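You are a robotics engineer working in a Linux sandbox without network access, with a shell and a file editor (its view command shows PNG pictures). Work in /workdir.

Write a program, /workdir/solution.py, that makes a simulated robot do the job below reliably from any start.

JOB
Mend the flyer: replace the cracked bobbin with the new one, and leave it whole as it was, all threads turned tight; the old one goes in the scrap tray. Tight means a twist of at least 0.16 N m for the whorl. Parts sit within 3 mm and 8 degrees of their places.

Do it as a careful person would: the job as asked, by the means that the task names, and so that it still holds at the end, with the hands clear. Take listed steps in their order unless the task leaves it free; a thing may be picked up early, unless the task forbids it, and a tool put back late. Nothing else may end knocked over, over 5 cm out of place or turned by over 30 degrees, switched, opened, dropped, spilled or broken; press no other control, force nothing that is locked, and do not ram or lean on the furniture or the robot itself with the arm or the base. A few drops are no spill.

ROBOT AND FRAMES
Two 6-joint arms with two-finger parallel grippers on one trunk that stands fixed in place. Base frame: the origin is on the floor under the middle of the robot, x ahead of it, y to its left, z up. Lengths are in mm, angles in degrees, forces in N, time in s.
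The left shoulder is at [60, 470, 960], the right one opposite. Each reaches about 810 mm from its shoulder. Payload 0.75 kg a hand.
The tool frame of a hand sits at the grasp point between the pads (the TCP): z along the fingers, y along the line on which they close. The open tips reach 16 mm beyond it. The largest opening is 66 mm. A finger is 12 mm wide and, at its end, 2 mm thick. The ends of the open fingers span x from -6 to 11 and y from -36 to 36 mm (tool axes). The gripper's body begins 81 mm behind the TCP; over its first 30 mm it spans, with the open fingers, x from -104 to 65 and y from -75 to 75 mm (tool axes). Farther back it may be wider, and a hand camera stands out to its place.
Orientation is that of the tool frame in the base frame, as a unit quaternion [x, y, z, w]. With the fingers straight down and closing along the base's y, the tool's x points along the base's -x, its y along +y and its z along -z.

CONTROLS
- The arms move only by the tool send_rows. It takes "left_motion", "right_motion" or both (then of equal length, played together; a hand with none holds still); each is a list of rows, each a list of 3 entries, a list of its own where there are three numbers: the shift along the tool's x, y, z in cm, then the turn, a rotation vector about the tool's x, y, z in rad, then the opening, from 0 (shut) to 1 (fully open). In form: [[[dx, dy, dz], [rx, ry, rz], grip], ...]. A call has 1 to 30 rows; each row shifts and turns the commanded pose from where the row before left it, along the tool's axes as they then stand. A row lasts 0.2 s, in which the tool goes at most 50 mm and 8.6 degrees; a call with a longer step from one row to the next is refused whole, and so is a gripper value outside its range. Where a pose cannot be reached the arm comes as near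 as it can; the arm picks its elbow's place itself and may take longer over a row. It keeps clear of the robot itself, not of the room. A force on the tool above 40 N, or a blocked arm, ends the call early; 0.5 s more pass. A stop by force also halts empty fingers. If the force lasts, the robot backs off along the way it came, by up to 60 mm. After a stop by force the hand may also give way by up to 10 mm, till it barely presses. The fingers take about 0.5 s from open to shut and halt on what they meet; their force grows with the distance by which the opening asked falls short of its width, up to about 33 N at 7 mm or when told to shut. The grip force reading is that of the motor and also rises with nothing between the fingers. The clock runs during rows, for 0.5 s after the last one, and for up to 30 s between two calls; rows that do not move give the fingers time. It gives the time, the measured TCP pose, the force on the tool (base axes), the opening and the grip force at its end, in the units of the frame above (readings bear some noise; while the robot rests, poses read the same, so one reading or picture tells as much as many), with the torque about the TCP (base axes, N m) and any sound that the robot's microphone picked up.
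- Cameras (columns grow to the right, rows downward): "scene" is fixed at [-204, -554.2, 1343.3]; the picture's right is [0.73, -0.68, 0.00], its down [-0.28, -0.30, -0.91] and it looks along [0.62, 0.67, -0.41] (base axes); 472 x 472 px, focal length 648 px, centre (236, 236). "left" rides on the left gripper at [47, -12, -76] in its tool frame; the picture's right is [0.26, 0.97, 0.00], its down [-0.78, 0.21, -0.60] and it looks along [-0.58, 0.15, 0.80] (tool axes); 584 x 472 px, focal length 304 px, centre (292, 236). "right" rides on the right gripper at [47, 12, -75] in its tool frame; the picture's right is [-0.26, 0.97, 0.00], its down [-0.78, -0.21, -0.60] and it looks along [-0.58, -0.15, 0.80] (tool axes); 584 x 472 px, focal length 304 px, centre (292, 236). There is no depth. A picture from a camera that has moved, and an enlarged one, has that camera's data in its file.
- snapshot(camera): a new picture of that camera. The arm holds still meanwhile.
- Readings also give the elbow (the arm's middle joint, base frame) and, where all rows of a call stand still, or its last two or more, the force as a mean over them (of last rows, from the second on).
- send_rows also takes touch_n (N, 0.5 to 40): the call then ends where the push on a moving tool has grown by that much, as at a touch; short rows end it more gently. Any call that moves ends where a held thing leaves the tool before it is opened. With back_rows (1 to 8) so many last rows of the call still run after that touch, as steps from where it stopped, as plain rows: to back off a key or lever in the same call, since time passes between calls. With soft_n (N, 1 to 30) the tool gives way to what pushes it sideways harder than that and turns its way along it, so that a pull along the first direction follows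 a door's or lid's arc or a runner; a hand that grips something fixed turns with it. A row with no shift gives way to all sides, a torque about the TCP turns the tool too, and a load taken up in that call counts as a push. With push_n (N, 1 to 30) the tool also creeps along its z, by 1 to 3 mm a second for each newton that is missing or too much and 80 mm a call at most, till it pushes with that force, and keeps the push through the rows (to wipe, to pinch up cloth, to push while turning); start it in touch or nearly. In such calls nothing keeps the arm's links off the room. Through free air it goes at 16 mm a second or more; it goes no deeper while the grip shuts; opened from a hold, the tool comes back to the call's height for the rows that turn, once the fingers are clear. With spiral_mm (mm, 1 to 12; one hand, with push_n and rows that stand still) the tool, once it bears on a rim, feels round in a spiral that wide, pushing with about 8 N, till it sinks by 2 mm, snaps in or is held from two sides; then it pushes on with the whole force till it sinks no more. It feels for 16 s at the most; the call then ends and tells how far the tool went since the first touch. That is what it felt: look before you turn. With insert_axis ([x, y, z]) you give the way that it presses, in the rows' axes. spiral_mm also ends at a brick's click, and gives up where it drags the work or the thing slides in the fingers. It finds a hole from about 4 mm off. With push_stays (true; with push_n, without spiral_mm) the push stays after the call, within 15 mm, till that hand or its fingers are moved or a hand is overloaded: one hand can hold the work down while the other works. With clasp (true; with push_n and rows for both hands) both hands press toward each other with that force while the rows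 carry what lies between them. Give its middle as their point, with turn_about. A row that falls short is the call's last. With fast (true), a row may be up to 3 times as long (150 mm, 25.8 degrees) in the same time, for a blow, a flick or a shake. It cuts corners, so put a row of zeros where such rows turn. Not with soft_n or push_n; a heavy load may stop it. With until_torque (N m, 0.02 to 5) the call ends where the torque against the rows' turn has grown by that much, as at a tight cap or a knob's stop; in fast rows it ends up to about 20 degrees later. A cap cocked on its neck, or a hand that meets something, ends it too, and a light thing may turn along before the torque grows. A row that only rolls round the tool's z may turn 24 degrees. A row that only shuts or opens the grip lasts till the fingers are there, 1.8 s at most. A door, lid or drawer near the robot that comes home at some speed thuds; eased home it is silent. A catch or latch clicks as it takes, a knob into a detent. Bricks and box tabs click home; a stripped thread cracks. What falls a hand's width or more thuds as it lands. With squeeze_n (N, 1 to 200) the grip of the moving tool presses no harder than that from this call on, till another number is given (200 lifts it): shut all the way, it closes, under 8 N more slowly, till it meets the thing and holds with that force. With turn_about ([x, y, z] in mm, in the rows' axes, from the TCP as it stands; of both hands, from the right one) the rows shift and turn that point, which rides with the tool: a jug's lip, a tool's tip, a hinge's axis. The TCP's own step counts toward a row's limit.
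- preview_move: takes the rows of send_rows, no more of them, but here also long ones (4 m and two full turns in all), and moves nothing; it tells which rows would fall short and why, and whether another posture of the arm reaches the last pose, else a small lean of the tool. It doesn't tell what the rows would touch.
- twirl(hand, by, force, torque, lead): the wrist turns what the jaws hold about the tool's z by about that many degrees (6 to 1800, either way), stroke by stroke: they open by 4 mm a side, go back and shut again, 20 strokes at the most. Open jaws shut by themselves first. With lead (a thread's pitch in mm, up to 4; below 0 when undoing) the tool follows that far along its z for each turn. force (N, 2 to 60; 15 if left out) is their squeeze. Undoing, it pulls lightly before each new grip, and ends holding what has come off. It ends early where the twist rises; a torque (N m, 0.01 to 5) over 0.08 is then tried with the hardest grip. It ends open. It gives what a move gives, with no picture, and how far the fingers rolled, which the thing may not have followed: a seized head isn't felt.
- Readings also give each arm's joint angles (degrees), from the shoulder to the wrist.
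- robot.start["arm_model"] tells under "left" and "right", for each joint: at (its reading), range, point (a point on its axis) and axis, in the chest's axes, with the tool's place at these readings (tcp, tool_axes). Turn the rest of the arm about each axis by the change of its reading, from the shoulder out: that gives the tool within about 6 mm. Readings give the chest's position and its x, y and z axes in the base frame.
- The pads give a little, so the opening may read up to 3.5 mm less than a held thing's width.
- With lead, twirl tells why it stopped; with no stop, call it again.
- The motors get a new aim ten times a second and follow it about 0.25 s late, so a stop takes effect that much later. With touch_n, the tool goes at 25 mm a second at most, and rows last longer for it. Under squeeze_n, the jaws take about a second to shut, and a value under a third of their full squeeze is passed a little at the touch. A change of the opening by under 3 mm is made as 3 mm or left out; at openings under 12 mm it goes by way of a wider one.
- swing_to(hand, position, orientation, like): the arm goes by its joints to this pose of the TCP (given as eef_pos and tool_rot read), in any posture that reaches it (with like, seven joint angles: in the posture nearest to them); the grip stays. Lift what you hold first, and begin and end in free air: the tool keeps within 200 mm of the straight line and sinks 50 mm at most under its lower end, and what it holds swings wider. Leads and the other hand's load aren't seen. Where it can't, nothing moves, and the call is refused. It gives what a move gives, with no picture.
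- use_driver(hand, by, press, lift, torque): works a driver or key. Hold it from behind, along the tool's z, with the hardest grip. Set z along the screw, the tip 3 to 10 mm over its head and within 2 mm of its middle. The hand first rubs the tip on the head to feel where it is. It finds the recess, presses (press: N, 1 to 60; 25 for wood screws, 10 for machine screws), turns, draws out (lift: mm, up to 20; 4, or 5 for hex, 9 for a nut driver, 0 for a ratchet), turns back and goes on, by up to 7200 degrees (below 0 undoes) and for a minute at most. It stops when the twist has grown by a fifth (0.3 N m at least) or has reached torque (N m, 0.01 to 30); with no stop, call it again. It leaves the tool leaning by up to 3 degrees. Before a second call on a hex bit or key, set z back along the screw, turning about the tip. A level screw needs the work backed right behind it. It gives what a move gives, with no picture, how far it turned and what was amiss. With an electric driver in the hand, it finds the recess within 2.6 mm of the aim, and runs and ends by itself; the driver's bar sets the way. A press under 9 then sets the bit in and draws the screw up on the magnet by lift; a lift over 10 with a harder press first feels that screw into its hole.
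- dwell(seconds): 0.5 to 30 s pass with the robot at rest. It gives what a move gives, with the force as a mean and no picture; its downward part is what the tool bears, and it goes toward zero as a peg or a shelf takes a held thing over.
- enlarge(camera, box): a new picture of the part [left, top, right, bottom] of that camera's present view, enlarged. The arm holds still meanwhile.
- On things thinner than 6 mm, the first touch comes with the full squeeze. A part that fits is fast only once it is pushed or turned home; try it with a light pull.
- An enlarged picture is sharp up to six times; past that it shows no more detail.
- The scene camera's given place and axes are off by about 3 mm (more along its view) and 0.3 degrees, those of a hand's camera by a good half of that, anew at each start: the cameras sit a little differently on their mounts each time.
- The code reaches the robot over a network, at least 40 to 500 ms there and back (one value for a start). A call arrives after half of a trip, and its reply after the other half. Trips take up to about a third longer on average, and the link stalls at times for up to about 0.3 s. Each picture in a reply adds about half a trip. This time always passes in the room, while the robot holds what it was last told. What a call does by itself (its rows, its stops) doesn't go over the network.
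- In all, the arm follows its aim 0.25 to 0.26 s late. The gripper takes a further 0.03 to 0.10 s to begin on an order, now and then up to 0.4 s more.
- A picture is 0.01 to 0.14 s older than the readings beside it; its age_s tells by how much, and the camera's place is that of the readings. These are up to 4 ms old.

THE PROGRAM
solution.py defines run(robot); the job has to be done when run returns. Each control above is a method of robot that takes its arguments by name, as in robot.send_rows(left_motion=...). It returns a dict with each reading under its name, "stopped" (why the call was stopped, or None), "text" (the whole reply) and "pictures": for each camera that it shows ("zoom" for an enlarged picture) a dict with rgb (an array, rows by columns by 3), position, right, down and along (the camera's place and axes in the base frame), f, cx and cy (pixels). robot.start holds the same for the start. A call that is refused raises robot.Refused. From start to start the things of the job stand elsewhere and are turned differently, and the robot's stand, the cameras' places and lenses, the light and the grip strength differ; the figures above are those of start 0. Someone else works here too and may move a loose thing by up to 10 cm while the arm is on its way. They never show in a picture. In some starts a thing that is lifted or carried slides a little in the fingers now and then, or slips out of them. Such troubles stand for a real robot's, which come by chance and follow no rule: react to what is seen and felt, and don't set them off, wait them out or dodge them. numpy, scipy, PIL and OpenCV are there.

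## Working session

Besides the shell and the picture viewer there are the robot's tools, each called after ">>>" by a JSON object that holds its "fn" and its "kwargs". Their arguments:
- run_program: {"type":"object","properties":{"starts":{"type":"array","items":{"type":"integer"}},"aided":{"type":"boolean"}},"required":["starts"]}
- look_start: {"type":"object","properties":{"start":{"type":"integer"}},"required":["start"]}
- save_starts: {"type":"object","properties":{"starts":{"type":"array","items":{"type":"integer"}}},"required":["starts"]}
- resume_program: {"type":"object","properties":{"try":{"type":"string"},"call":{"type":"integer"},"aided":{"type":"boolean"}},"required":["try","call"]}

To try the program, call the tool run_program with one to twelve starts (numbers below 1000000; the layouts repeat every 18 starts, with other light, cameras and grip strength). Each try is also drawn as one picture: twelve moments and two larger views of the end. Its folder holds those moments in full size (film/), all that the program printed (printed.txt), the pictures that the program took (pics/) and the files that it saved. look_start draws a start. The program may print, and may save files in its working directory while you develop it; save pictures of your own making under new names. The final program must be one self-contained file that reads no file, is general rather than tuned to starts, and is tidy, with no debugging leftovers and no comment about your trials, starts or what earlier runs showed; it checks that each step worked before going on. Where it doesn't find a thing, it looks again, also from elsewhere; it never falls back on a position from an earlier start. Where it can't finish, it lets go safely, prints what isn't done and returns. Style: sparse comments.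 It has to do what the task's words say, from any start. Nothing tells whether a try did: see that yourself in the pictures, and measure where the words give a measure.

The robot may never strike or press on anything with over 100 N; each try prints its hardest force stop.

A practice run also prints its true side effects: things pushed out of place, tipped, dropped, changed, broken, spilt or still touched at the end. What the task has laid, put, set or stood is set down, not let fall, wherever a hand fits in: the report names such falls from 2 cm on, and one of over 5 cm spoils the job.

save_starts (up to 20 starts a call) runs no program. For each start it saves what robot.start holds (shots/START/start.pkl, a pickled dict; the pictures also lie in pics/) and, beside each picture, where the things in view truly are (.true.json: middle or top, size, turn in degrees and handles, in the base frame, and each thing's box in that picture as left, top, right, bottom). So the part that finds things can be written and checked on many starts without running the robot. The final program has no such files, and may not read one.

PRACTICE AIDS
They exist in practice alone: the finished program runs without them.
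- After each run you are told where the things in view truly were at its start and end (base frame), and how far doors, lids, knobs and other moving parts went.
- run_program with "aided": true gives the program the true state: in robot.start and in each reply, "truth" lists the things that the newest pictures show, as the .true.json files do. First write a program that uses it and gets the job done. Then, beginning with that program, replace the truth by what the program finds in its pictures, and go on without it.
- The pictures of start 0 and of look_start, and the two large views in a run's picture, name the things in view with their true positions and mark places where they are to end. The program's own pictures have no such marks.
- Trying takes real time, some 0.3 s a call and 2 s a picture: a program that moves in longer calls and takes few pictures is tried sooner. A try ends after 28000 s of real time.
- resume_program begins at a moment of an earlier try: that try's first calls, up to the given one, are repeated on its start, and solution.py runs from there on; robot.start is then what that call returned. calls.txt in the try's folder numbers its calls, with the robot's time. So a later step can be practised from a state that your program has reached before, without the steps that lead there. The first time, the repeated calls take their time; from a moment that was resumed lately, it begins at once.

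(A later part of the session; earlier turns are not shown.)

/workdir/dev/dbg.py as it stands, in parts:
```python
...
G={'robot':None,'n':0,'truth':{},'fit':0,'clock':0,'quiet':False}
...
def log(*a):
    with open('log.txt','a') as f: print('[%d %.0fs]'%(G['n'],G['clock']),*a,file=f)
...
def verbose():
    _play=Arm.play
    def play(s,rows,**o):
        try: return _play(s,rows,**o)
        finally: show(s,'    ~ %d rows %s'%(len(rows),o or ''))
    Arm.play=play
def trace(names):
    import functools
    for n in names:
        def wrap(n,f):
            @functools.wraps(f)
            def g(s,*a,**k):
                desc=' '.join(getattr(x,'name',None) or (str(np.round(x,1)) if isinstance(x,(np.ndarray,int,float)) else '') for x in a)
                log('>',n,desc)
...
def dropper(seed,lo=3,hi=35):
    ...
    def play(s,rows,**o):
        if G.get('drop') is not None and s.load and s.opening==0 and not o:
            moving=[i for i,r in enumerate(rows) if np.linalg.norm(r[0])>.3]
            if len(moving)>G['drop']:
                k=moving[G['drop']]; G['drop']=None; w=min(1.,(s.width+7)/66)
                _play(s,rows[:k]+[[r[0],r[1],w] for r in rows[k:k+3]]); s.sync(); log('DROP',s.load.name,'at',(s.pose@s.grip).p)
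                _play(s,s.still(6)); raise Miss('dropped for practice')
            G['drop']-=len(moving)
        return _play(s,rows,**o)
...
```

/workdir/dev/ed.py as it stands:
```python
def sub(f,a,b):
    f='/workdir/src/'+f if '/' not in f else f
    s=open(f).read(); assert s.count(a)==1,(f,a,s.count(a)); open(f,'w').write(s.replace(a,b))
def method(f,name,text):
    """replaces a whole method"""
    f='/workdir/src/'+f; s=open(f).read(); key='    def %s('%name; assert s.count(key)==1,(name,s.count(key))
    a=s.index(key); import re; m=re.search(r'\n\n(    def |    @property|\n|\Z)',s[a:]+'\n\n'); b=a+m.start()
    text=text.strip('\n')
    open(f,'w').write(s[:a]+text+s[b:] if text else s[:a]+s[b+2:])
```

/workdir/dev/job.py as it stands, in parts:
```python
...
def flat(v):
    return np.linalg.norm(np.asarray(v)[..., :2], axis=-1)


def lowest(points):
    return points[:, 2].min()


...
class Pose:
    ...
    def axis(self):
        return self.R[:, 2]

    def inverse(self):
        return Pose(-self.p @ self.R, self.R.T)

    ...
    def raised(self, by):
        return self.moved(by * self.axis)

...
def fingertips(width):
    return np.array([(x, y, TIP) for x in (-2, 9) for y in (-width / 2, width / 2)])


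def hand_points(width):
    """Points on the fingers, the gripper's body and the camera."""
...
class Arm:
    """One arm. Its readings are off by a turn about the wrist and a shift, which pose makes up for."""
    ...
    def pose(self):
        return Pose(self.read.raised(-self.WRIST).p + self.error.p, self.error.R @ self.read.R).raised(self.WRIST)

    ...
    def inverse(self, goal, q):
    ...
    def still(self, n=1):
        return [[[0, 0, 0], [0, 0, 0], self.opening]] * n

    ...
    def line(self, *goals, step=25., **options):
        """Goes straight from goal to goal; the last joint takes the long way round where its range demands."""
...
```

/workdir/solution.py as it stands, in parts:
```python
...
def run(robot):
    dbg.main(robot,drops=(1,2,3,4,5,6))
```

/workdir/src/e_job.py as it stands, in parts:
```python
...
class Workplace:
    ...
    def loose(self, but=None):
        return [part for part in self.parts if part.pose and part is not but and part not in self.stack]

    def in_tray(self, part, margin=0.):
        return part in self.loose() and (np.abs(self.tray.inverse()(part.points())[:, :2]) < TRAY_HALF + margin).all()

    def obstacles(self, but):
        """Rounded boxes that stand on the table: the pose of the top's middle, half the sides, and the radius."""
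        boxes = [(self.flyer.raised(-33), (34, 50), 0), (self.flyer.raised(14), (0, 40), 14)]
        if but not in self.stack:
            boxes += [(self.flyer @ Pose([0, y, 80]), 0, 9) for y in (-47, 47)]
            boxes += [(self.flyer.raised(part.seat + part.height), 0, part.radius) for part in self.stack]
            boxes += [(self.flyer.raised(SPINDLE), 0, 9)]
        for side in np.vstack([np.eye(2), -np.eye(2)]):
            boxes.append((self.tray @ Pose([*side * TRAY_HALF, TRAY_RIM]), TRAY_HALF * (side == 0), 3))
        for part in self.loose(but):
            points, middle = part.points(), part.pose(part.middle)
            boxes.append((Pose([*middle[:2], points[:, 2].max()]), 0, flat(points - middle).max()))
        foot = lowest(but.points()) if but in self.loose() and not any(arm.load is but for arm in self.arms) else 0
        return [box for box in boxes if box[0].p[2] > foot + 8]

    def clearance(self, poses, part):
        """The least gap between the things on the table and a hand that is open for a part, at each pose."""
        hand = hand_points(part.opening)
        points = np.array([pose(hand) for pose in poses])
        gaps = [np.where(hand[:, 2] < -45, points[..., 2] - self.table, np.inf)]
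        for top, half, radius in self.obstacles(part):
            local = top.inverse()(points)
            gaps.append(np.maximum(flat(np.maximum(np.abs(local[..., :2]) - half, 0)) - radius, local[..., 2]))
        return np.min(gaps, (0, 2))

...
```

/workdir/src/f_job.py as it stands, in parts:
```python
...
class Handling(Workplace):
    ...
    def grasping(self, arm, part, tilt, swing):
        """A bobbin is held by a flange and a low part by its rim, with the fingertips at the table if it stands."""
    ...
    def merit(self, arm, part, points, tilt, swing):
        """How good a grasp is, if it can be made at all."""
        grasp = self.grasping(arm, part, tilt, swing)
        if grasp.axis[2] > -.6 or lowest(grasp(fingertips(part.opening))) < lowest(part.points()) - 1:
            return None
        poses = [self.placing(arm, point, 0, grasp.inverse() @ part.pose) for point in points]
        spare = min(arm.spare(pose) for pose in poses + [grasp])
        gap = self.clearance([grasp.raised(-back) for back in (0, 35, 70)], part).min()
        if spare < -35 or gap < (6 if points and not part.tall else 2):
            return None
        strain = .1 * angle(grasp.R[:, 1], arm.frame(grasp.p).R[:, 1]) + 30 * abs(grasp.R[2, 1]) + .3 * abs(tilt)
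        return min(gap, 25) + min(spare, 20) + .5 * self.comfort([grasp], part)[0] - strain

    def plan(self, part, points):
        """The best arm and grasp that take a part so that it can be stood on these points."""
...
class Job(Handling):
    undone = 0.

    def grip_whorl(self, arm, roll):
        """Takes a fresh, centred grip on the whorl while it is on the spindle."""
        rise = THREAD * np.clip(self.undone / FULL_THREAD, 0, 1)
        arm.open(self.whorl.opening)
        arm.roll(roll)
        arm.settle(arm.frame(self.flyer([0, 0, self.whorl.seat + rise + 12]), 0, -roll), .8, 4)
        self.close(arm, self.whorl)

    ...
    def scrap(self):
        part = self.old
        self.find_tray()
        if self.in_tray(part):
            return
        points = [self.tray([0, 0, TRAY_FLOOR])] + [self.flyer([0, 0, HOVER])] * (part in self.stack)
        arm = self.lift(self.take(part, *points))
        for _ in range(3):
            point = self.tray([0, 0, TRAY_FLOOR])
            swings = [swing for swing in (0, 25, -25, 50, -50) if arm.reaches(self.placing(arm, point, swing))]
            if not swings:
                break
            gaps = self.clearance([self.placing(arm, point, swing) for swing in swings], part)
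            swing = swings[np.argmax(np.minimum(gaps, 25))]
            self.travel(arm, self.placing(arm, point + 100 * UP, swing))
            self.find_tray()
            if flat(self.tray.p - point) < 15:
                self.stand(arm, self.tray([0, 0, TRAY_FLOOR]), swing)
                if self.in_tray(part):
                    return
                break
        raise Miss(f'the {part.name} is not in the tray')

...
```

```bash
cd /workdir && cat > /tmp/e6.py <<'E'
import sys; sys.path.insert(0,'dev')
from ed import *
sub('e_job.py','''        foot = lowest(but.points()) if but in self.loose() and not any(arm.load is but for arm in self.arms) else 0
        return [box for box in boxes if box[0].p[2] > foot + 8]
''','''        return boxes
''')
method('e_job.py','clearance','''
    def clearance(self, poses, part, above=0.):
        """The least gap between what stands above a level and a hand that is open for a part, at each pose."""
        hand = hand_points(part.opening)
        points = np.array([pose(hand) for pose in poses])
        gaps = [np.where(hand[:, 2] < -45, points[..., 2] - self.table, np.inf)]
        for top, half, radius in self.obstacles(part):
            if top.p[2] > above:
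                local = top.inverse()(points)
                gaps.append(np.maximum(flat(np.maximum(np.abs(local[..., :2]) - half, 0)) - radius, local[..., 2]))
        return np.min(gaps, (0, 2))
''')
sub('f_job.py','''        grasp = self.grasping(arm, part, tilt, swing)
        if grasp.axis[2] > -.6 or lowest(grasp(fingertips(part.opening))) < lowest(part.points()) - 1:''','''        grasp, foot = self.grasping(arm, part, tilt, swing), lowest(part.points())
        if grasp.axis[2] > -.5 or lowest(grasp(fingertips(part.opening))) < foot - 1:''')
sub('f_job.py',"for back in (0, 35, 70)], part).min()","for back in (0, 35, 70)], part, foot + 8).min()")
sub('f_job.py','''        if self.in_tray(part):
            return
        points =''','''        if self.in_tray(part):
            if self.retaken or not self.plan(part, []):
                return
            self.retaken = True
        points =''')
sub('f_job.py',"    undone = 0.\n","    undone, retaken = 0., False\n")
D='/workdir/dev/dbg.py'
sub(D,"_play(s,s.still(6)); raise","_play(s,[[[0,0,0],[0,0,0],w]]*5); s.line(s.pose.raised(-30)) if False else None; s.width=0.; s.opening=0.; raise")
sub(D,"w=min(1.,(s.width+7)/66)","w=min(1.,(s.width+9)/66); G['lost']=s.load")
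sub(D,"    Arm.play=play\n    return lambda","    Arm.play=play\n    _holds=Arm.holds; _open=Arm.open\n    Arm.holds=lambda s:_holds(s) and s.load is not G.get('lost')\n    def opn(s,*a):\n        if s.load is G.get('lost'): G['lost']=None\n        return _open(s,*a)\n    Arm.open=opn\n    return lambda")
E
python3 /tmp/e6.py; python3 dev/build.py; cat > dev/d.sh <<'E'
#!/bin/bash
for d in /workdir/runs/$1_start${2:-*}; do echo "== $(basename $d)"; awk '/DROP/{f=1} /< find /{if(f)print; f=0; next} /DROP|< seated True|! [a-z_]* .*(sight|was|get at|room|missed|arm|spindle|fingers|tray)/{k=$0; sub(/^\[[^]]*\] (! [a-z_]* )?/,"",k); if(k!=p) print; p=k; if($0~/! /)f=1} /< plan/{if($0!~/\(0, |\(30, 0/)print}' $d/log.txt | cut -c1-125 | head -${3:-30}; done
E
chmod +x dev/d.sh; sed -i 's/drops=(1,2,3,4,5,6)/drops=(1,2,3,4,5,6),span=(6,24)/' solution.py
```

```text
(no output)
```

>>> {"fn": "run_program", "kwargs": {"starts": [2,3,7,10,14,15], "aided": true}}

```text
start 2: the program ran to its end; ended at 688 s after 391 calls; force stops 0; side effects: none; picture: runs/032_start2/film.png
truly, at the start (base frame, mm): new bobbin middle [560.0, 189.0, 830.0], turned -139.0 degrees; leather collar middle [430.0, 160.0, 945.0], turned -90.0 degrees; whorl middle [430.0, 160.0, 963.0], turned -90.0 degrees; cracked bobbin middle [430.0, 160.0, 888.0], turned -90.0 degrees; scrap tray inside top [415.0, -5.0, 784.0], turned -90.0 degrees; cake of yarn middle [440.0, -305.0, 807.0], turned -90.0 degrees
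truly, at the end (base frame, mm): new bobbin middle [430.0, 160.0, 888.0], turned -133.0 degrees; leather collar middle [430.0, 160.0, 945.0], turned -109.0 degrees; whorl middle [430.0, 160.0, 963.0], turned 158.0 degrees; cracked bobbin middle [409.0, -2.0, 834.0], turned -78.0 degrees; scrap tray inside top [415.0, -5.0, 784.0], turned -90.0 degrees
truly, parts that move: yarn winder crank turns from 0 (shut) to 360 (open) degrees: 0 at the start, 0 to 0 on the way, 0 at the end; fourth handwork table drawer slides from 0 (shut) to 340 (open) mm: 0 at the start, 0 to 0 on the way, 0 at the end; fifth handwork table drawer slides from 0 (shut) to 340 (open) mm: 0 at the start, 0 to 0 on the way, 0 at the end; last handwork table drawer slides from 0 (shut) to 340 (open) mm: 0 at the start, 0 to 0 on the way, 0 at the end
Trying again: dropped for practice.
Trying again: dropped for practice.
Trying again: dropped for practice.
Trying again: dropped for practice.
Trying again: dropped for practice.
Trying again: dropped for practice.
DONE

start 3: the program ran to its end; ended at 1475 s after 795 calls; force stops 0; side effects: flyer whorl on the floor; picture: runs/032_start3/film.png
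truly, at the start (base frame, mm): new bobbin middle [514.0, 253.0, 830.0], turned 18.0 degrees; leather collar middle [430.0, 60.0, 945.0], turned -90.0 degrees; whorl middle [430.0, 60.0, 963.0], turned -90.0 degrees; cracked bobbin middle [430.0, 60.0, 888.0], turned -90.0 degrees; scrap tray inside top [415.0, -105.0, 784.0], turned -90.0 degrees; scrap tray middle [415.0, -105.0, 795.0], turned -90.0 degrees; cake of yarn middle [480.0, -285.0, 807.0], turned -90.0 degrees; woven place mat middle [510.0, 374.0, 781.0], its own corners [[661.0, 318.0, 781.0], [660.0, 320.0, 783.0], [362.0, 322.0, 783.0], [361.0, 321.0, 781.0]], 52% lying open
truly, at the end (base frame, mm): new bobbin middle [429.0, 60.0, 888.0], turned 25.0 degrees; leather collar middle [430.0, 60.0, 945.0], turned 132.0 degrees; cracked bobbin middle [408.0, -104.0, 834.0], turned -78.0 degrees; scrap tray inside top [415.0, -105.0, 784.0], turned -90.0 degrees
truly, parts that move: yarn winder crank turns from 0 (shut) to 360 (open) degrees: 0 at the start, 0 to 0 on the way, 0 at the end; fifth handwork table drawer slides from 0 (shut) to 340 (open) mm: 0 at the start, 0 to 0 on the way, 0 at the end; fourth handwork table drawer slides from 0 (shut) to 340 (open) mm: 0 at the start, 0 to 0 on the way, 0 at the end; last handwork table drawer slides from 0 (shut) to 340 (open) mm: 0 at the start, 0 to 0 on the way, 0 at the end; third handwork table drawer slides from 0 (shut) to 340 (open) mm: 0 at the start, 0 to 0 on the way, 0 at the end
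Trying again: dropped for practice.
Trying again: dropped for practice.
Trying again: dropped for practice.
Trying again: dropped for practice.
Trying again: dropped for practice.
Trying again: dropped for practice.
Trying again: the whorl is not in sight.
Trying again: the whorl is not in sight.
Trying again: the whorl is not in sight.
GIVE UP the whorl is not in sight

start 7: the program ran to its end; ended at 1110 s after 666 calls; force stops 0; side effects: flyer bobbin on the floor; picture: runs/032_start7/film.png
truly, at the start (base frame, mm): new bobbin middle [398.0, 182.0, 830.0], turned -9.0 degrees; leather collar middle [430.0, 60.0, 945.0], turned -90.0 degrees; whorl middle [430.0, 60.0, 963.0], turned -90.0 degrees; cracked bobbin middle [430.0, 60.0, 888.0], turned -90.0 degrees; scrap tray inside top [415.0, -105.0, 784.0], turned -90.0 degrees; scrap tray middle [415.0, -105.0, 795.0], turned -90.0 degrees; cake of yarn middle [480.0, -285.0, 807.0], turned -90.0 degrees; woven place mat middle [510.0, 374.0, 781.0], its own corners [[661.0, 318.0, 781.0], [660.0, 320.0, 783.0], [363.0, 322.0, 783.0], [361.0, 321.0, 781.0]], 52% lying open
truly, at the end (base frame, mm): cracked bobbin middle [413.0, -107.0, 834.0], turned -71.0 degrees; scrap tray inside top [415.0, -105.0, 784.0], turned -90.0 degrees; cake of yarn middle [440.0, -405.0, 807.0], turned -90.0 degrees
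truly, parts that move: yarn winder crank turns from 0 (shut) to 360 (open) degrees: 0 at the start, 0 to 0 on the way, 0 at the end; fifth handwork table drawer slides from 0 (shut) to 340 (open) mm: 0 at the start, 0 to 0 on the way, 0 at the end; fourth handwork table drawer slides from 0 (shut) to 340 (open) mm: 0 at the start, 0 to 0 on the way, 0 at the end; last handwork table drawer slides from 0 (shut) to 340 (open) mm: 0 at the start, 0 to 0 on the way, 0 at the end
Trying again: dropped for practice.
Trying again: dropped for practice.
Trying again: dropped for practice.
Trying again: dropped for practice.
Trying again: the new bobbin is not in sight.
Trying again: the new bobbin is not in sight.
Trying again: the new bobbin is not in sight.
GIVE UP the new bobbin is not in sight

start 10: the program ran to its end; ended at 866 s after 463 calls; force stops 0; side effects: none; picture: runs/032_start10/film.png
truly, at the start (base frame, mm): new bobbin middle [539.0, 173.0, 830.0], turned 106.0 degrees; leather collar middle [430.0, 160.0, 945.0], turned -90.0 degrees; whorl middle [430.0, 160.0, 963.0], turned -90.0 degrees; cracked bobbin middle [430.0, 160.0, 888.0], turned -90.0 degrees; scrap tray inside top [415.0, -5.0, 784.0], turned -90.0 degrees; scrap tray middle [415.0, -5.0, 795.0], turned -90.0 degrees; cake of yarn middle [480.0, -185.0, 807.0], turned -90.0 degrees; cake of yarn middle [440.0, -305.0, 807.0], turned -90.0 degrees; yarn winder crank middle [650.0, -65.0, 882.0], turned to 0.0 degrees (shut 0.0, open 360.0)
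truly, at the end (base frame, mm): new bobbin middle [430.0, 159.0, 888.0], turned -21.0 degrees; leather collar middle [430.0, 160.0, 945.0], turned -87.0 degrees; whorl middle [430.0, 160.0, 963.0], turned 27.0 degrees; cracked bobbin middle [420.0, -19.0, 834.0], turned 77.0 degrees; scrap tray inside top [415.0, -5.0, 784.0], turned -90.0 degrees
truly, parts that move: yarn winder crank turns from 0 (shut) to 360 (open) degrees: 0 at the start, 0 to 0 on the way, 0 at the end; fifth handwork table drawer slides from 0 (shut) to 340 (open) mm: 0 at the start, 0 to 0 on the way, 0 at the end; fourth handwork table drawer slides from 0 (shut) to 340 (open) mm: 0 at the start, 0 to 0 on the way, 0 at the end; third handwork table drawer slides from 0 (shut) to 340 (open) mm: 0 at the start, 0 to 0 on the way, 0 at the end
Trying again: dropped for practice.
Trying again: dropped for practice.
Trying again: dropped for practice.
Trying again: dropped for practice.
Trying again: dropped for practice.
Trying again: dropped for practice.
DONE

start 14: the program ran to its end; ended at 439 s after 286 calls; force stops 0; side effects: flyer bobbin is still touched; picture: runs/032_start14/film.png
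truly, at the start (base frame, mm): new bobbin middle [534.0, 238.0, 830.0], turned 157.0 degrees; leather collar middle [430.0, 160.0, 945.0], turned -90.0 degrees; whorl middle [430.0, 160.0, 963.0], turned -90.0 degrees; cracked bobbin middle [430.0, 160.0, 888.0], turned -90.0 degrees; scrap tray inside top [415.0, -5.0, 784.0], turned -90.0 degrees; scrap tray middle [415.0, -5.0, 795.0], turned -90.0 degrees; cake of yarn middle [480.0, -185.0, 807.0], turned -90.0 degrees; cake of yarn middle [440.0, -305.0, 807.0], turned -90.0 degrees; yarn winder crank middle [650.0, -65.0, 882.0], turned to 0.0 degrees (shut 0.0, open 360.0)
truly, at the end (base frame, mm): new bobbin middle [452.0, 257.0, 997.0], turned 49.0 degrees; leather collar middle [390.0, 257.0, 787.0], turned -50.0 degrees; whorl middle [422.0, 344.0, 790.0], turned -38.0 degrees; cracked bobbin middle [419.0, 1.0, 834.0], turned -48.0 degrees; scrap tray inside top [415.0, -5.0, 784.0], turned -90.0 degrees; cone of yarn middle [710.0, 340.0, 871.0], turned -90.0 degrees; woven place mat middle [510.0, 474.0, 781.0], its own corners [[661.0, 418.0, 781.0], [660.0, 420.0, 783.0], [363.0, 422.0, 783.0], [361.0, 421.0, 781.0]], 52% lying open; scrap tray middle [415.0, -5.0, 795.0], turned -90.0 degrees; yarn winder crank middle [650.0, -65.0, 882.0], turned to 0.0 degrees (shut 0.0, open 360.0)
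truly, parts that move: yarn winder crank turns from 0 (shut) to 360 (open) degrees: 0 at the start, 0 to 0 on the way, 0 at the end; fifth handwork table drawer slides from 0 (shut) to 340 (open) mm: 0 at the start, 0 to 0 on the way, 0 at the end; fourth handwork table drawer slides from 0 (shut) to 340 (open) mm: 0 at the start, 0 to 0 on the way, 0 at the end; last handwork table drawer slides from 0 (shut) to 340 (open) mm: 0 at the start, 0 to 0 on the way, 0 at the end
Trying again: dropped for practice.
Trying again: dropped for practice.
Trying again: dropped for practice.
Trying again: the new bobbin is not where it was.
Trying again: dropped for practice.
Trying again: the new bobbin does not show in the fingers.
Trying again: the new bobbin does not show in the fingers.
GIVE UP the new bobbin does not show in the fingers
Trying again: the new bobbin does not show in the fingers.
Trying again: the new bobbin does not show in the fingers.
Trying again: the new bobbin does not show in the fingers.
Trying again: the new bobbin does not show in the fingers.
NOT CLEAR the new bobbin does not show in the fingers

start 15: the program ran to its end; ended at 415 s after 257 calls; force stops 0; side effects: flyer bobbin is still touched; flyer old was dropped, not set down; picture: runs/032_start15/film.png
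truly, at the start (base frame, mm): new bobbin middle [523.0, 186.0, 830.0], turned 21.0 degrees; leather collar middle [430.0, 60.0, 945.0], turned -90.0 degrees; whorl middle [430.0, 60.0, 963.0], turned -90.0 degrees; cracked bobbin middle [430.0, 60.0, 888.0], turned -90.0 degrees; scrap tray inside top [415.0, -105.0, 784.0], turned -90.0 degrees; scrap tray middle [415.0, -105.0, 795.0], turned -90.0 degrees; cake of yarn middle [480.0, -285.0, 807.0], turned -90.0 degrees; woven place mat middle [510.0, 374.0, 781.0], its own corners [[661.0, 318.0, 781.0], [660.0, 320.0, 783.0], [363.0, 322.0, 783.0], [361.0, 321.0, 781.0]], 52% lying open; yarn winder crank middle [650.0, -165.0, 882.0], turned to 0.0 degrees (shut 0.0, open 360.0)
truly, at the end (base frame, mm): new bobbin middle [399.0, 29.0, 993.0], turned 96.0 degrees; leather collar middle [366.0, 145.0, 792.0], turned 173.0 degrees; whorl middle [389.0, 256.0, 790.0], turned 13.0 degrees; cracked bobbin middle [432.0, -119.0, 811.0], turned 3.0 degrees; scrap tray inside top [415.0, -106.0, 784.0], turned -90.0 degrees; scrap tray middle [415.0, -106.0, 795.0], turned -90.0 degrees; yarn winder crank middle [650.0, -165.0, 882.0], turned to 0.0 degrees (shut 0.0, open 360.0); cake of yarn middle [480.0, -285.0, 807.0], turned -90.0 degrees; fourth handwork table drawer middle [501.0, 171.0, 655.0], slid to 0.0 (shut 0.0, open 340.0)
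truly, parts that move: yarn winder crank turns from 0 (shut) to 360 (open) degrees: 0 at the start, 0 to 0 on the way, 0 at the end; fifth handwork table drawer slides from 0 (shut) to 340 (open) mm: 0 at the start, 0 to 0 on the way, 0 at the end; fourth handwork table drawer slides from 0 (shut) to 340 (open) mm: 0 at the start, 0 to 0 on the way, 0 at the end; last handwork table drawer slides from 0 (shut) to 340 (open) mm: 0 at the start, 0 to 0 on the way, 0 at the end
Trying again: dropped for practice.
Trying again: dropped for practice.
Trying again: dropped for practice.
Trying again: dropped for practice.
Trying again: the new bobbin does not show in the fingers.
Trying again: the new bobbin does not show in the fingers.
Trying again: the new bobbin does not show in the fingers.
GIVE UP the new bobbin does not show in the fingers
Trying again: the new bobbin does not show in the fingers.
Trying again: the new bobbin does not show in the fingers.
Trying again: the new bobbin does not show in the fingers.
Trying again: the new bobbin does not show in the fingers.
NOT CLEAR the new bobbin does not show in the fingers
```

```bash
cd /workdir; dev/d.sh 032
```

```text
== 032_start10
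[58 130s] DROP whorl at [ 430.58  229.37 1005.7 ]
[99 210s] < find [334.6  386.8  797.44] [ 0. -0.  1.] ([328.0, 383.0, 790.0], -125.0, 0)
[116 250s] DROP collar at [433.62 338.85 919.28]
[136 279s] < find [441.43 344.3  794.64] [ 0. -0.  1.] ([435.0, 337.0, 787.0], -69.0, 0)
[149 306s] DROP cracked bobbin at [ 418.5    43.17 1000.27]
[168 329s] < find [593.82 -80.06 811.43] [-0.51  0.86  0.  ] ([595.0, -80.0, 807.0], -149.0, 90)
[169 329s] < plan ('right', (80, -15))
[193 386s] < plan ('left', (30, -45))
[207 415s] DROP new bobbin at [428.85 158.71 986.01]
[224 437s] < find [472.68 294.67 812.89] [-0.06  1.    0.  ] ([474.0, 295.0, 807.0], -177.0, 90)
[224 437s] < plan ('left', (50, 0))
[268 524s] < seated True
[284 553s] DROP collar at [429.85 276.67 998.94]
[299 574s] < find [426.15 339.23 792.55] [ 0. -0.  1.] ([429.0, 337.0, 787.0], -67.0, 0)
[332 623s] < seated True
[347 650s] DROP whorl at [ 352.73  321.4  1000.02]
[371 685s] < find [347.75 358.38 796.18] [ 0. -0.  1.] ([342.0, 350.0, 790.0], -106.0, 0)
[460 857s] < seated True
== 032_start14
[60 118s] DROP whorl at [417.62 343.97 915.59]
[83 145s] < find [425.72 356.82 791.97] [ 0. -0.  1.] ([422.0, 344.0, 790.0], -38.0, 0)
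[98 173s] DROP collar at [368.11 309.15 996.01]
[118 198s] < find [393.5  268.59 788.12] [ 0. -0.  1.] ([390.0, 257.0, 787.0], -50.0, 0)
[130 218s] DROP cracked bobbin at [430.77 159.98 944.93]
[139 228s] < seated True
[163 264s] < plan ('left', (30, -45))
[167 271s] ! aimed the new bobbin is not where it was
[189 298s] < find [595.56 318.68 837.4 ] [ 0. -0.  1.] ([599.0, 303.0, 830.0], 159.0, 0)
[189 298s] < plan ('left', (30, 15))
[203 324s] DROP new bobbin at [577.79 292.46 993.18]
[222 342s] < find [629.73 240.38 807.67] [-0.48  0.88  0.  ] ([629.0, 239.0, 807.0], -151.0, 90)
[222 342s] < plan ('left', (60, -15))
[243 382s] ! assist the new bobbin does not show in the fingers
== 032_start15
[69 135s] DROP whorl at [388.52 254.89 807.86]
[84 157s] < find [389.48 261.46 789.21] [ 0. -0.  1.] ([389.0, 256.0, 790.0], 13.0, 0)
[102 188s] DROP collar at [420.14  95.56 990.96]
[120 209s] < find [366.55 149.73 792.45] [-0.14 -0.99  0.  ] ([366.0, 145.0, 792.0], 173.0, 90)
[121 209s] < plan ('left', (40, 0))
[135 237s] DROP cracked bobbin at [ 419.57  -32.98 1000.39]
[154 258s] < find [ 430.89 -118.61  813.46] [ 0.04 -1.    0.  ] ([432.0, -119.0, 811.0], 3.0, 90)
[155 258s] < plan None
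[169 290s] DROP new bobbin at [456.71  96.23 999.13]
[188 311s] < find [512.49  16.16 808.3 ] [ 0.42 -0.91  0.  ] ([513.0, 14.0, 807.0], 25.0, 90)
[188 311s] < plan ('right', (70, 0))
[207 353s] ! assist the new bobbin does not show in the fingers
== 032_start2
[61 132s] DROP whorl at [463.97 339.69 816.82]
[76 154s] < find [466.21 344.72 786.54] [-0. -0.  1.] ([467.0, 339.0, 790.0], 12.0, 0)
[91 184s] DROP collar at [376.32 323.53 973.2 ]
[111 211s] < find [384.45 293.61 786.56] [ 0. -0.  1.] ([386.0, 293.0, 787.0], -36.0, 0)
[128 244s] DROP cracked bobbin at [414.48  -4.57 924.24]
[144 267s] < find [409.19 -11.74 833.77] [ 0. -0.  1.] ([409.0, -13.0, 834.0], -78.0, 0)
[193 358s] DROP new bobbin at [430.91 162.36 956.92]
[203 374s] < seated True
[218 398s] DROP collar at [382.44 290.11 972.14]
[236 425s] < find [383.08 291.95 786.53] [ 0. -0.  1.] ([385.0, 292.0, 787.0], -38.0, 0)
[270 477s] < seated True
[285 501s] DROP whorl at [460.2  321.92 994.59]
[300 521s] < find [463.83 342.44 787.14] [-0. -0.  1.] ([464.0, 338.0, 790.0], 11.0, 0)
[388 680s] < seated True
== 032_start3
[62 135s] DROP whorl at [408.57 130.13 999.14]
[81 157s] < find [387.07 125.49 804.53] [-0.96  0.3  -0.  ] ([382.0, 127.0, 803.0], -108.0, 90)
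[96 194s] DROP collar at [372.79 237.3  998.7 ]
[111 219s] < find [383.27 215.27 788.54] [ 0. -0.  1.] ([378.0, 217.0, 787.0], -172.0, 0)
[112 219s] < plan ('left', (40, 0))
[122 241s] DROP cracked bobbin at [430.7   57.38 974.82]
[131 254s] < seated True
[132 254s] < plan ('left', (40, 0))
[163 311s] DROP new bobbin at [458.66 122.37 996.39]
[179 334s] < find [485.66 179.19 832.44] [ 0. -0.  1.] ([482.0, 180.0, 830.0], 8.0, 0)
[179 334s] < plan ('left', (30, -30))
[213 395s] < seated True
[229 425s] DROP collar at [383.82 188.36 995.98]
[244 447s] < find [379.57 217.33 788.47] [ 0. -0.  1.] ([375.0, 219.0, 787.0], -173.0, 0)
[278 497s] < seated True
[278 497s] < plan None
[278 497s] < plan ('left', (55, 0))
[292 527s] DROP whorl at [ 418.94  164.38 1015.21]
[417 742s] ! find the whorl is not in sight
== 032_start7
[61 119s] DROP whorl at [517.9  254.93 918.83]
[85 149s] < find [514.63 249.14 794.89] [0. 0. 1.] ([511.0, 265.0, 790.0], 60.0, 0)
[102 183s] DROP collar at [481.56 138.13 997.71]
[123 210s] < find [483.21 173.47 789.13] [ 0. -0.  1.] ([480.0, 185.0, 787.0], -10.0, 180)
[136 233s] DROP cracked bobbin at [429.6   14.11 998.82]
[145 244s] < seated True
[177 295s] DROP new bobbin at [ 436.33   62.23 1000.91]
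[300 485s] ! find the new bobbin is not in sight
```

```bash
cd /workdir; wc -l src/*; cat src/a_geometry.py src/b_shapes.py
```

```text
  181 src/a_geometry.py
   52 src/b_shapes.py
  205 src/c_vision.py
  211 src/d_arm.py
  290 src/e_job.py
  461 src/f_job.py
 1400 total
"""Mend the flyer: swap the cracked bobbin for the new one and screw the whorl back on."""
from collections import namedtuple
from contextlib import suppress
from itertools import chain, islice, product

import cv2
import numpy as np
from scipy.spatial.transform import Rotation

UP = np.array([0., 0., 1.])


class Miss(Exception):
    """A step did not work."""


# ---------------------------------------------------------------- geometry

def unit(v):
    v = np.asarray(v, float)
    return v / np.linalg.norm(v, axis=-1, keepdims=True)


def turn(vector):
    return Rotation.from_rotvec(vector).as_matrix()


def rotvec(R):
    return Rotation.from_matrix(R).as_rotvec()


def spin(degrees):
    return turn(np.radians(degrees) * UP)


def between(a, b):
    """The least rotation that takes direction a to direction b."""
    axis = np.cross(a, b)
    return turn(unit(axis + 1e-12) * np.arctan2(np.linalg.norm(axis), np.dot(a, b)))


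def angle(a, b):
    return np.degrees(np.arccos(np.clip(np.dot(a, b), -1, 1)))


def flat(v):
    return np.linalg.norm(np.asarray(v)[..., :2], axis=-1)


def lowest(points):
    return points[:, 2].min()


def grid(middle, reach, step):
    """Points on a level about the middle."""
    x, y = (np.arange(-round(r / step), round(r / step) + 1) * step for r in reach * np.ones(2))
    return middle + np.stack(np.meshgrid(x, y, 0., indexing='ij'), -1).reshape(-1, 3)


class Pose:
    def __init__(self, p=(0, 0, 0), R=np.eye(3)):
        self.p, self.R = np.array(p, float), np.array(R, float)

    def __call__(self, points):
        return np.asarray(points, float) @ self.R.T + self.p

    def __matmul__(self, other):
        return Pose(self(other.p), self.R @ other.R)

    @property
    def axis(self):
        return self.R[:, 2]

    def inverse(self):
        return Pose(-self.p @ self.R, self.R.T)

    def moved(self, by):
        return Pose(self.p + by, self.R)

    def raised(self, by):
        return self.moved(by * self.axis)

    def towards(self, other, share):
        return Pose(self.p + share * (other.p - self.p), turn(share * rotvec(other.R @ self.R.T)) @ self.R)

    def angle_to(self, other):
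        return np.degrees(np.linalg.norm(rotvec(other.R @ self.R.T)))


def pointing(point, tilt, out, up):
    """A tool pose whose fingers point against up, tilted toward out."""
    c, s = np.cos(np.radians(tilt)), np.sin(np.radians(tilt))
    x, z = -c * out - s * up, s * out - c * up
    return Pose(point, np.c_[x, np.cross(z, x), z])


def grip_tilt(grip):
    """By how much the fingers are tilted when a part that they hold at this pose stands upright."""
    return np.degrees(np.arctan2(-grip.axis[0], -grip.axis[2]))


class Lathe:
    """A turned solid, given by (radius, height, whether that corner shows as an edge)."""

    def __init__(self, profile, at=(0, 0, 0)):
        self.profile, self.at = np.array(profile, float), np.array(at, float)

    def moved(self, by):
        return Lathe(self.profile, self.at + by)

    def corners(self):
        a = np.linspace(0, 2 * np.pi, 16, endpoint=False)
        return np.vstack([np.c_[r * np.cos(a), r * np.sin(a), z + 0 * a] for r, z, _ in self.profile]) + self.at

    def outline(self, eye, gap):
        eye = eye - self.at
        points, tangents = [], []
        for k, (r, z, edge) in enumerate(self.profile):
            if edge and r > 0:
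                a = np.linspace(0, 2 * np.pi, max(10, int(2 * np.pi * r / gap)), endpoint=False) + k
                points.append(np.c_[r * np.cos(a), r * np.sin(a), z + 0 * a])
                tangents.append(np.c_[-np.sin(a), np.cos(a), 0 * a])
        for (r0, z0, _), (r1, z1, _) in zip(self.profile, self.profile[1:]):
            if z1 - z0 < 1:
                continue
            cosine = (r0 + (r1 - r0) / (z1 - z0) * (eye[2] - z0)) / max(flat(eye), 1e-6)
            if abs(cosine) < .95:
                for a in np.arctan2(eye[1], eye[0]) + np.array([1, -1]) * np.arccos(cosine):
                    out = np.array([np.cos(a), np.sin(a), 0])
                    line = Wire([(r0 * out + z0 * UP, r1 * out + z1 * UP)]).outline(eye, gap)
                    points.append(line[0])
                    tangents.append(line[1])
        return np.vstack(points) + self.at, np.vstack(tangents)

    def hides(self, eye, points):
        o, d = eye - self.at, points - eye
        end = 1 - .8 / np.linalg.norm(d, axis=1)
        hit = np.zeros(len(d), bool)
        with np.errstate(all='ignore'):
            for (r0, z0, _), (r1, z1, _) in zip(self.profile, self.profile[1:]):
                if abs(z1 - z0) < 1e-3:
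                    t = (z0 - o[2]) / d[:, 2]
                    r = flat(o + t[:, None] * d)
                    hit |= (t > 0) & (t < end) & (r > min(r0, r1)) & (r < max(r0, r1) - .05)
                    continue
                slope = (r1 - r0) / (z1 - z0)
                g = r0 - .05 + slope * (o[2] - z0)
                a = flat(d) ** 2 - (slope * d[:, 2]) ** 2
                b = d[:, :2] @ o[:2] - g * slope * d[:, 2]
                root = np.sqrt(b * b - a * (o[:2] @ o[:2] - g * g))
                for t in ((-b - root) / a, (-b + root) / a):
                    z = o[2] + t * d[:, 2]
                    hit |= (t > 0) & (t < end) & (z >= min(z0, z1)) & (z <= max(z0, z1))
        return hit


class Wire:
    """Straight edges, given by their ends."""

    def __init__(self, edges):
        self.edges = np.array(edges, float)

    def corners(self):
        return self.edges.reshape(-1, 3)

    def outline(self, eye, gap):
        points, tangents = [], []
        for a, b in self.edges:
            n = max(1, int(np.linalg.norm(b - a) / gap))
            points.append(a + (np.arange(n)[:, None] + .5) / n * (b - a))
            tangents.append(np.tile(unit(b - a), (n, 1)))
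        return np.vstack(points), np.vstack(tangents)

    def hides(self, eye, points):
        return np.zeros(len(points), bool)


def corners(shape):
    return np.vstack([solid.corners() for solid in shape])


# ---------------------------------------------------------------- shapes (mm)

def mirrored(half, height):
    return Lathe(half + [(r, height - z, edge) for r, z, edge in half[::-1]] + [(*half[0][:2], 0)])


BOBBIN = mirrored([(4.2, 1.5, 1), (5.65, 0, 1), (26.95, 0, 1), (27.95, 1, 1), (27.95, 4, 1), (26.2, 6, 1),
                   (27.95, 8, 1), (27.95, 11, 1), (9.4, 14, 1)], 100)
COLLAR = mirrored([(4.33, 1.55, 1), (5.75, 0, 1), (12, 0, 1), (13, 1, 1)], 14)
WHORL = Lathe([(0, 0, 0), (19, 0, 1), (23, 2.4, 1), (23, 5.4, 1), (20.3, 7.9, 1), (23, 10.4, 1), (23, 14.4, 1),
               (18.4, 18, 0), (0, 20, 0)])

# The flyer's frame has its origin where the bobbin sits, and its two arms along y.
BLOCK, SPINDLE = 58., 127.
FLYER = ([Lathe([(4, 0, 1), (4, SPINDLE - 1, 0), (3, SPINDLE, 1), (0, SPINDLE, 0)]),
          Lathe([(0, -23, 0), (13.3, -23, 0), (16.4, -11, 1), (11, 0, 1), (0, 0, 0)])]
         + [Lathe([(0, 14, 0), (6.37, 14, 0), (6.37, 80, 1), (0, 80, 0)], (0, y, 0)) for y in (-47, 47)]
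         + [Lathe([(3.4, 0, 1), (0, .5, 0)], (x, y, -32.4)) for x in (-24.5, 24.5) for y in (-40, 40)])
TRAY_FLOOR, TRAY_RIM, TRAY_HALF = 4., 30., np.array([66.5, 56.5])
TRAY = [Wire([[(s * 66.5, y, TRAY_RIM) for y in (-48, 48)] for s in (-1, 1)]
             + [[(x, s * 56.5, TRAY_RIM) for x in (-58, 58)] for s in (-1, 1)])]
TIP, PAD = 16., 2.5


def finger_edges(width):
    edges = []
    for side in (-1, 1):
        inner, outer = (-1.1, side * width / 2, 15.4), (8.4, side * width / 2, 15.4)
        edges += [(inner, outer), (inner, (-21.2, side * (width / 2 + 5.5), -40)),
                  ((8.4, side * (width / 2 + 3), 15.4), (15.6, side * (width / 2 + 18.3), -20))]
    return Wire(edges)


def finger_hull(width, side):
    return np.array([(x, side * (width / 2 + y), z) for z, xs, thick in ((16.5, (-2, 9), 3), (-60, (-26, 23), 40))
                     for x in xs for y in (0, thick)])


def fingertips(width):
    return np.array([(x, y, TIP) for x in (-2, 9) for y in (-width / 2, width / 2)])


def hand_points(width):
    """Points on the fingers, the gripper's body and the camera."""
    fingers = []
    for hull, t in product((finger_hull(width, -1), finger_hull(width, 1)), np.linspace(0, 1, 8)):
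        ring = ((1 - t) * hull[:4] + t * hull[4:])[[0, 1, 3, 2]]
        fingers += [ring, (ring + np.roll(ring, 1, 0)) / 2]
    body = [grid(np.array([-18, 0, z]), np.array([87.5, 75]), 12.5) for z in (-81, -111)]
    return np.vstack(fingers + body + [grid(np.array([60, 0, -65]), 25, 12.5)])
```

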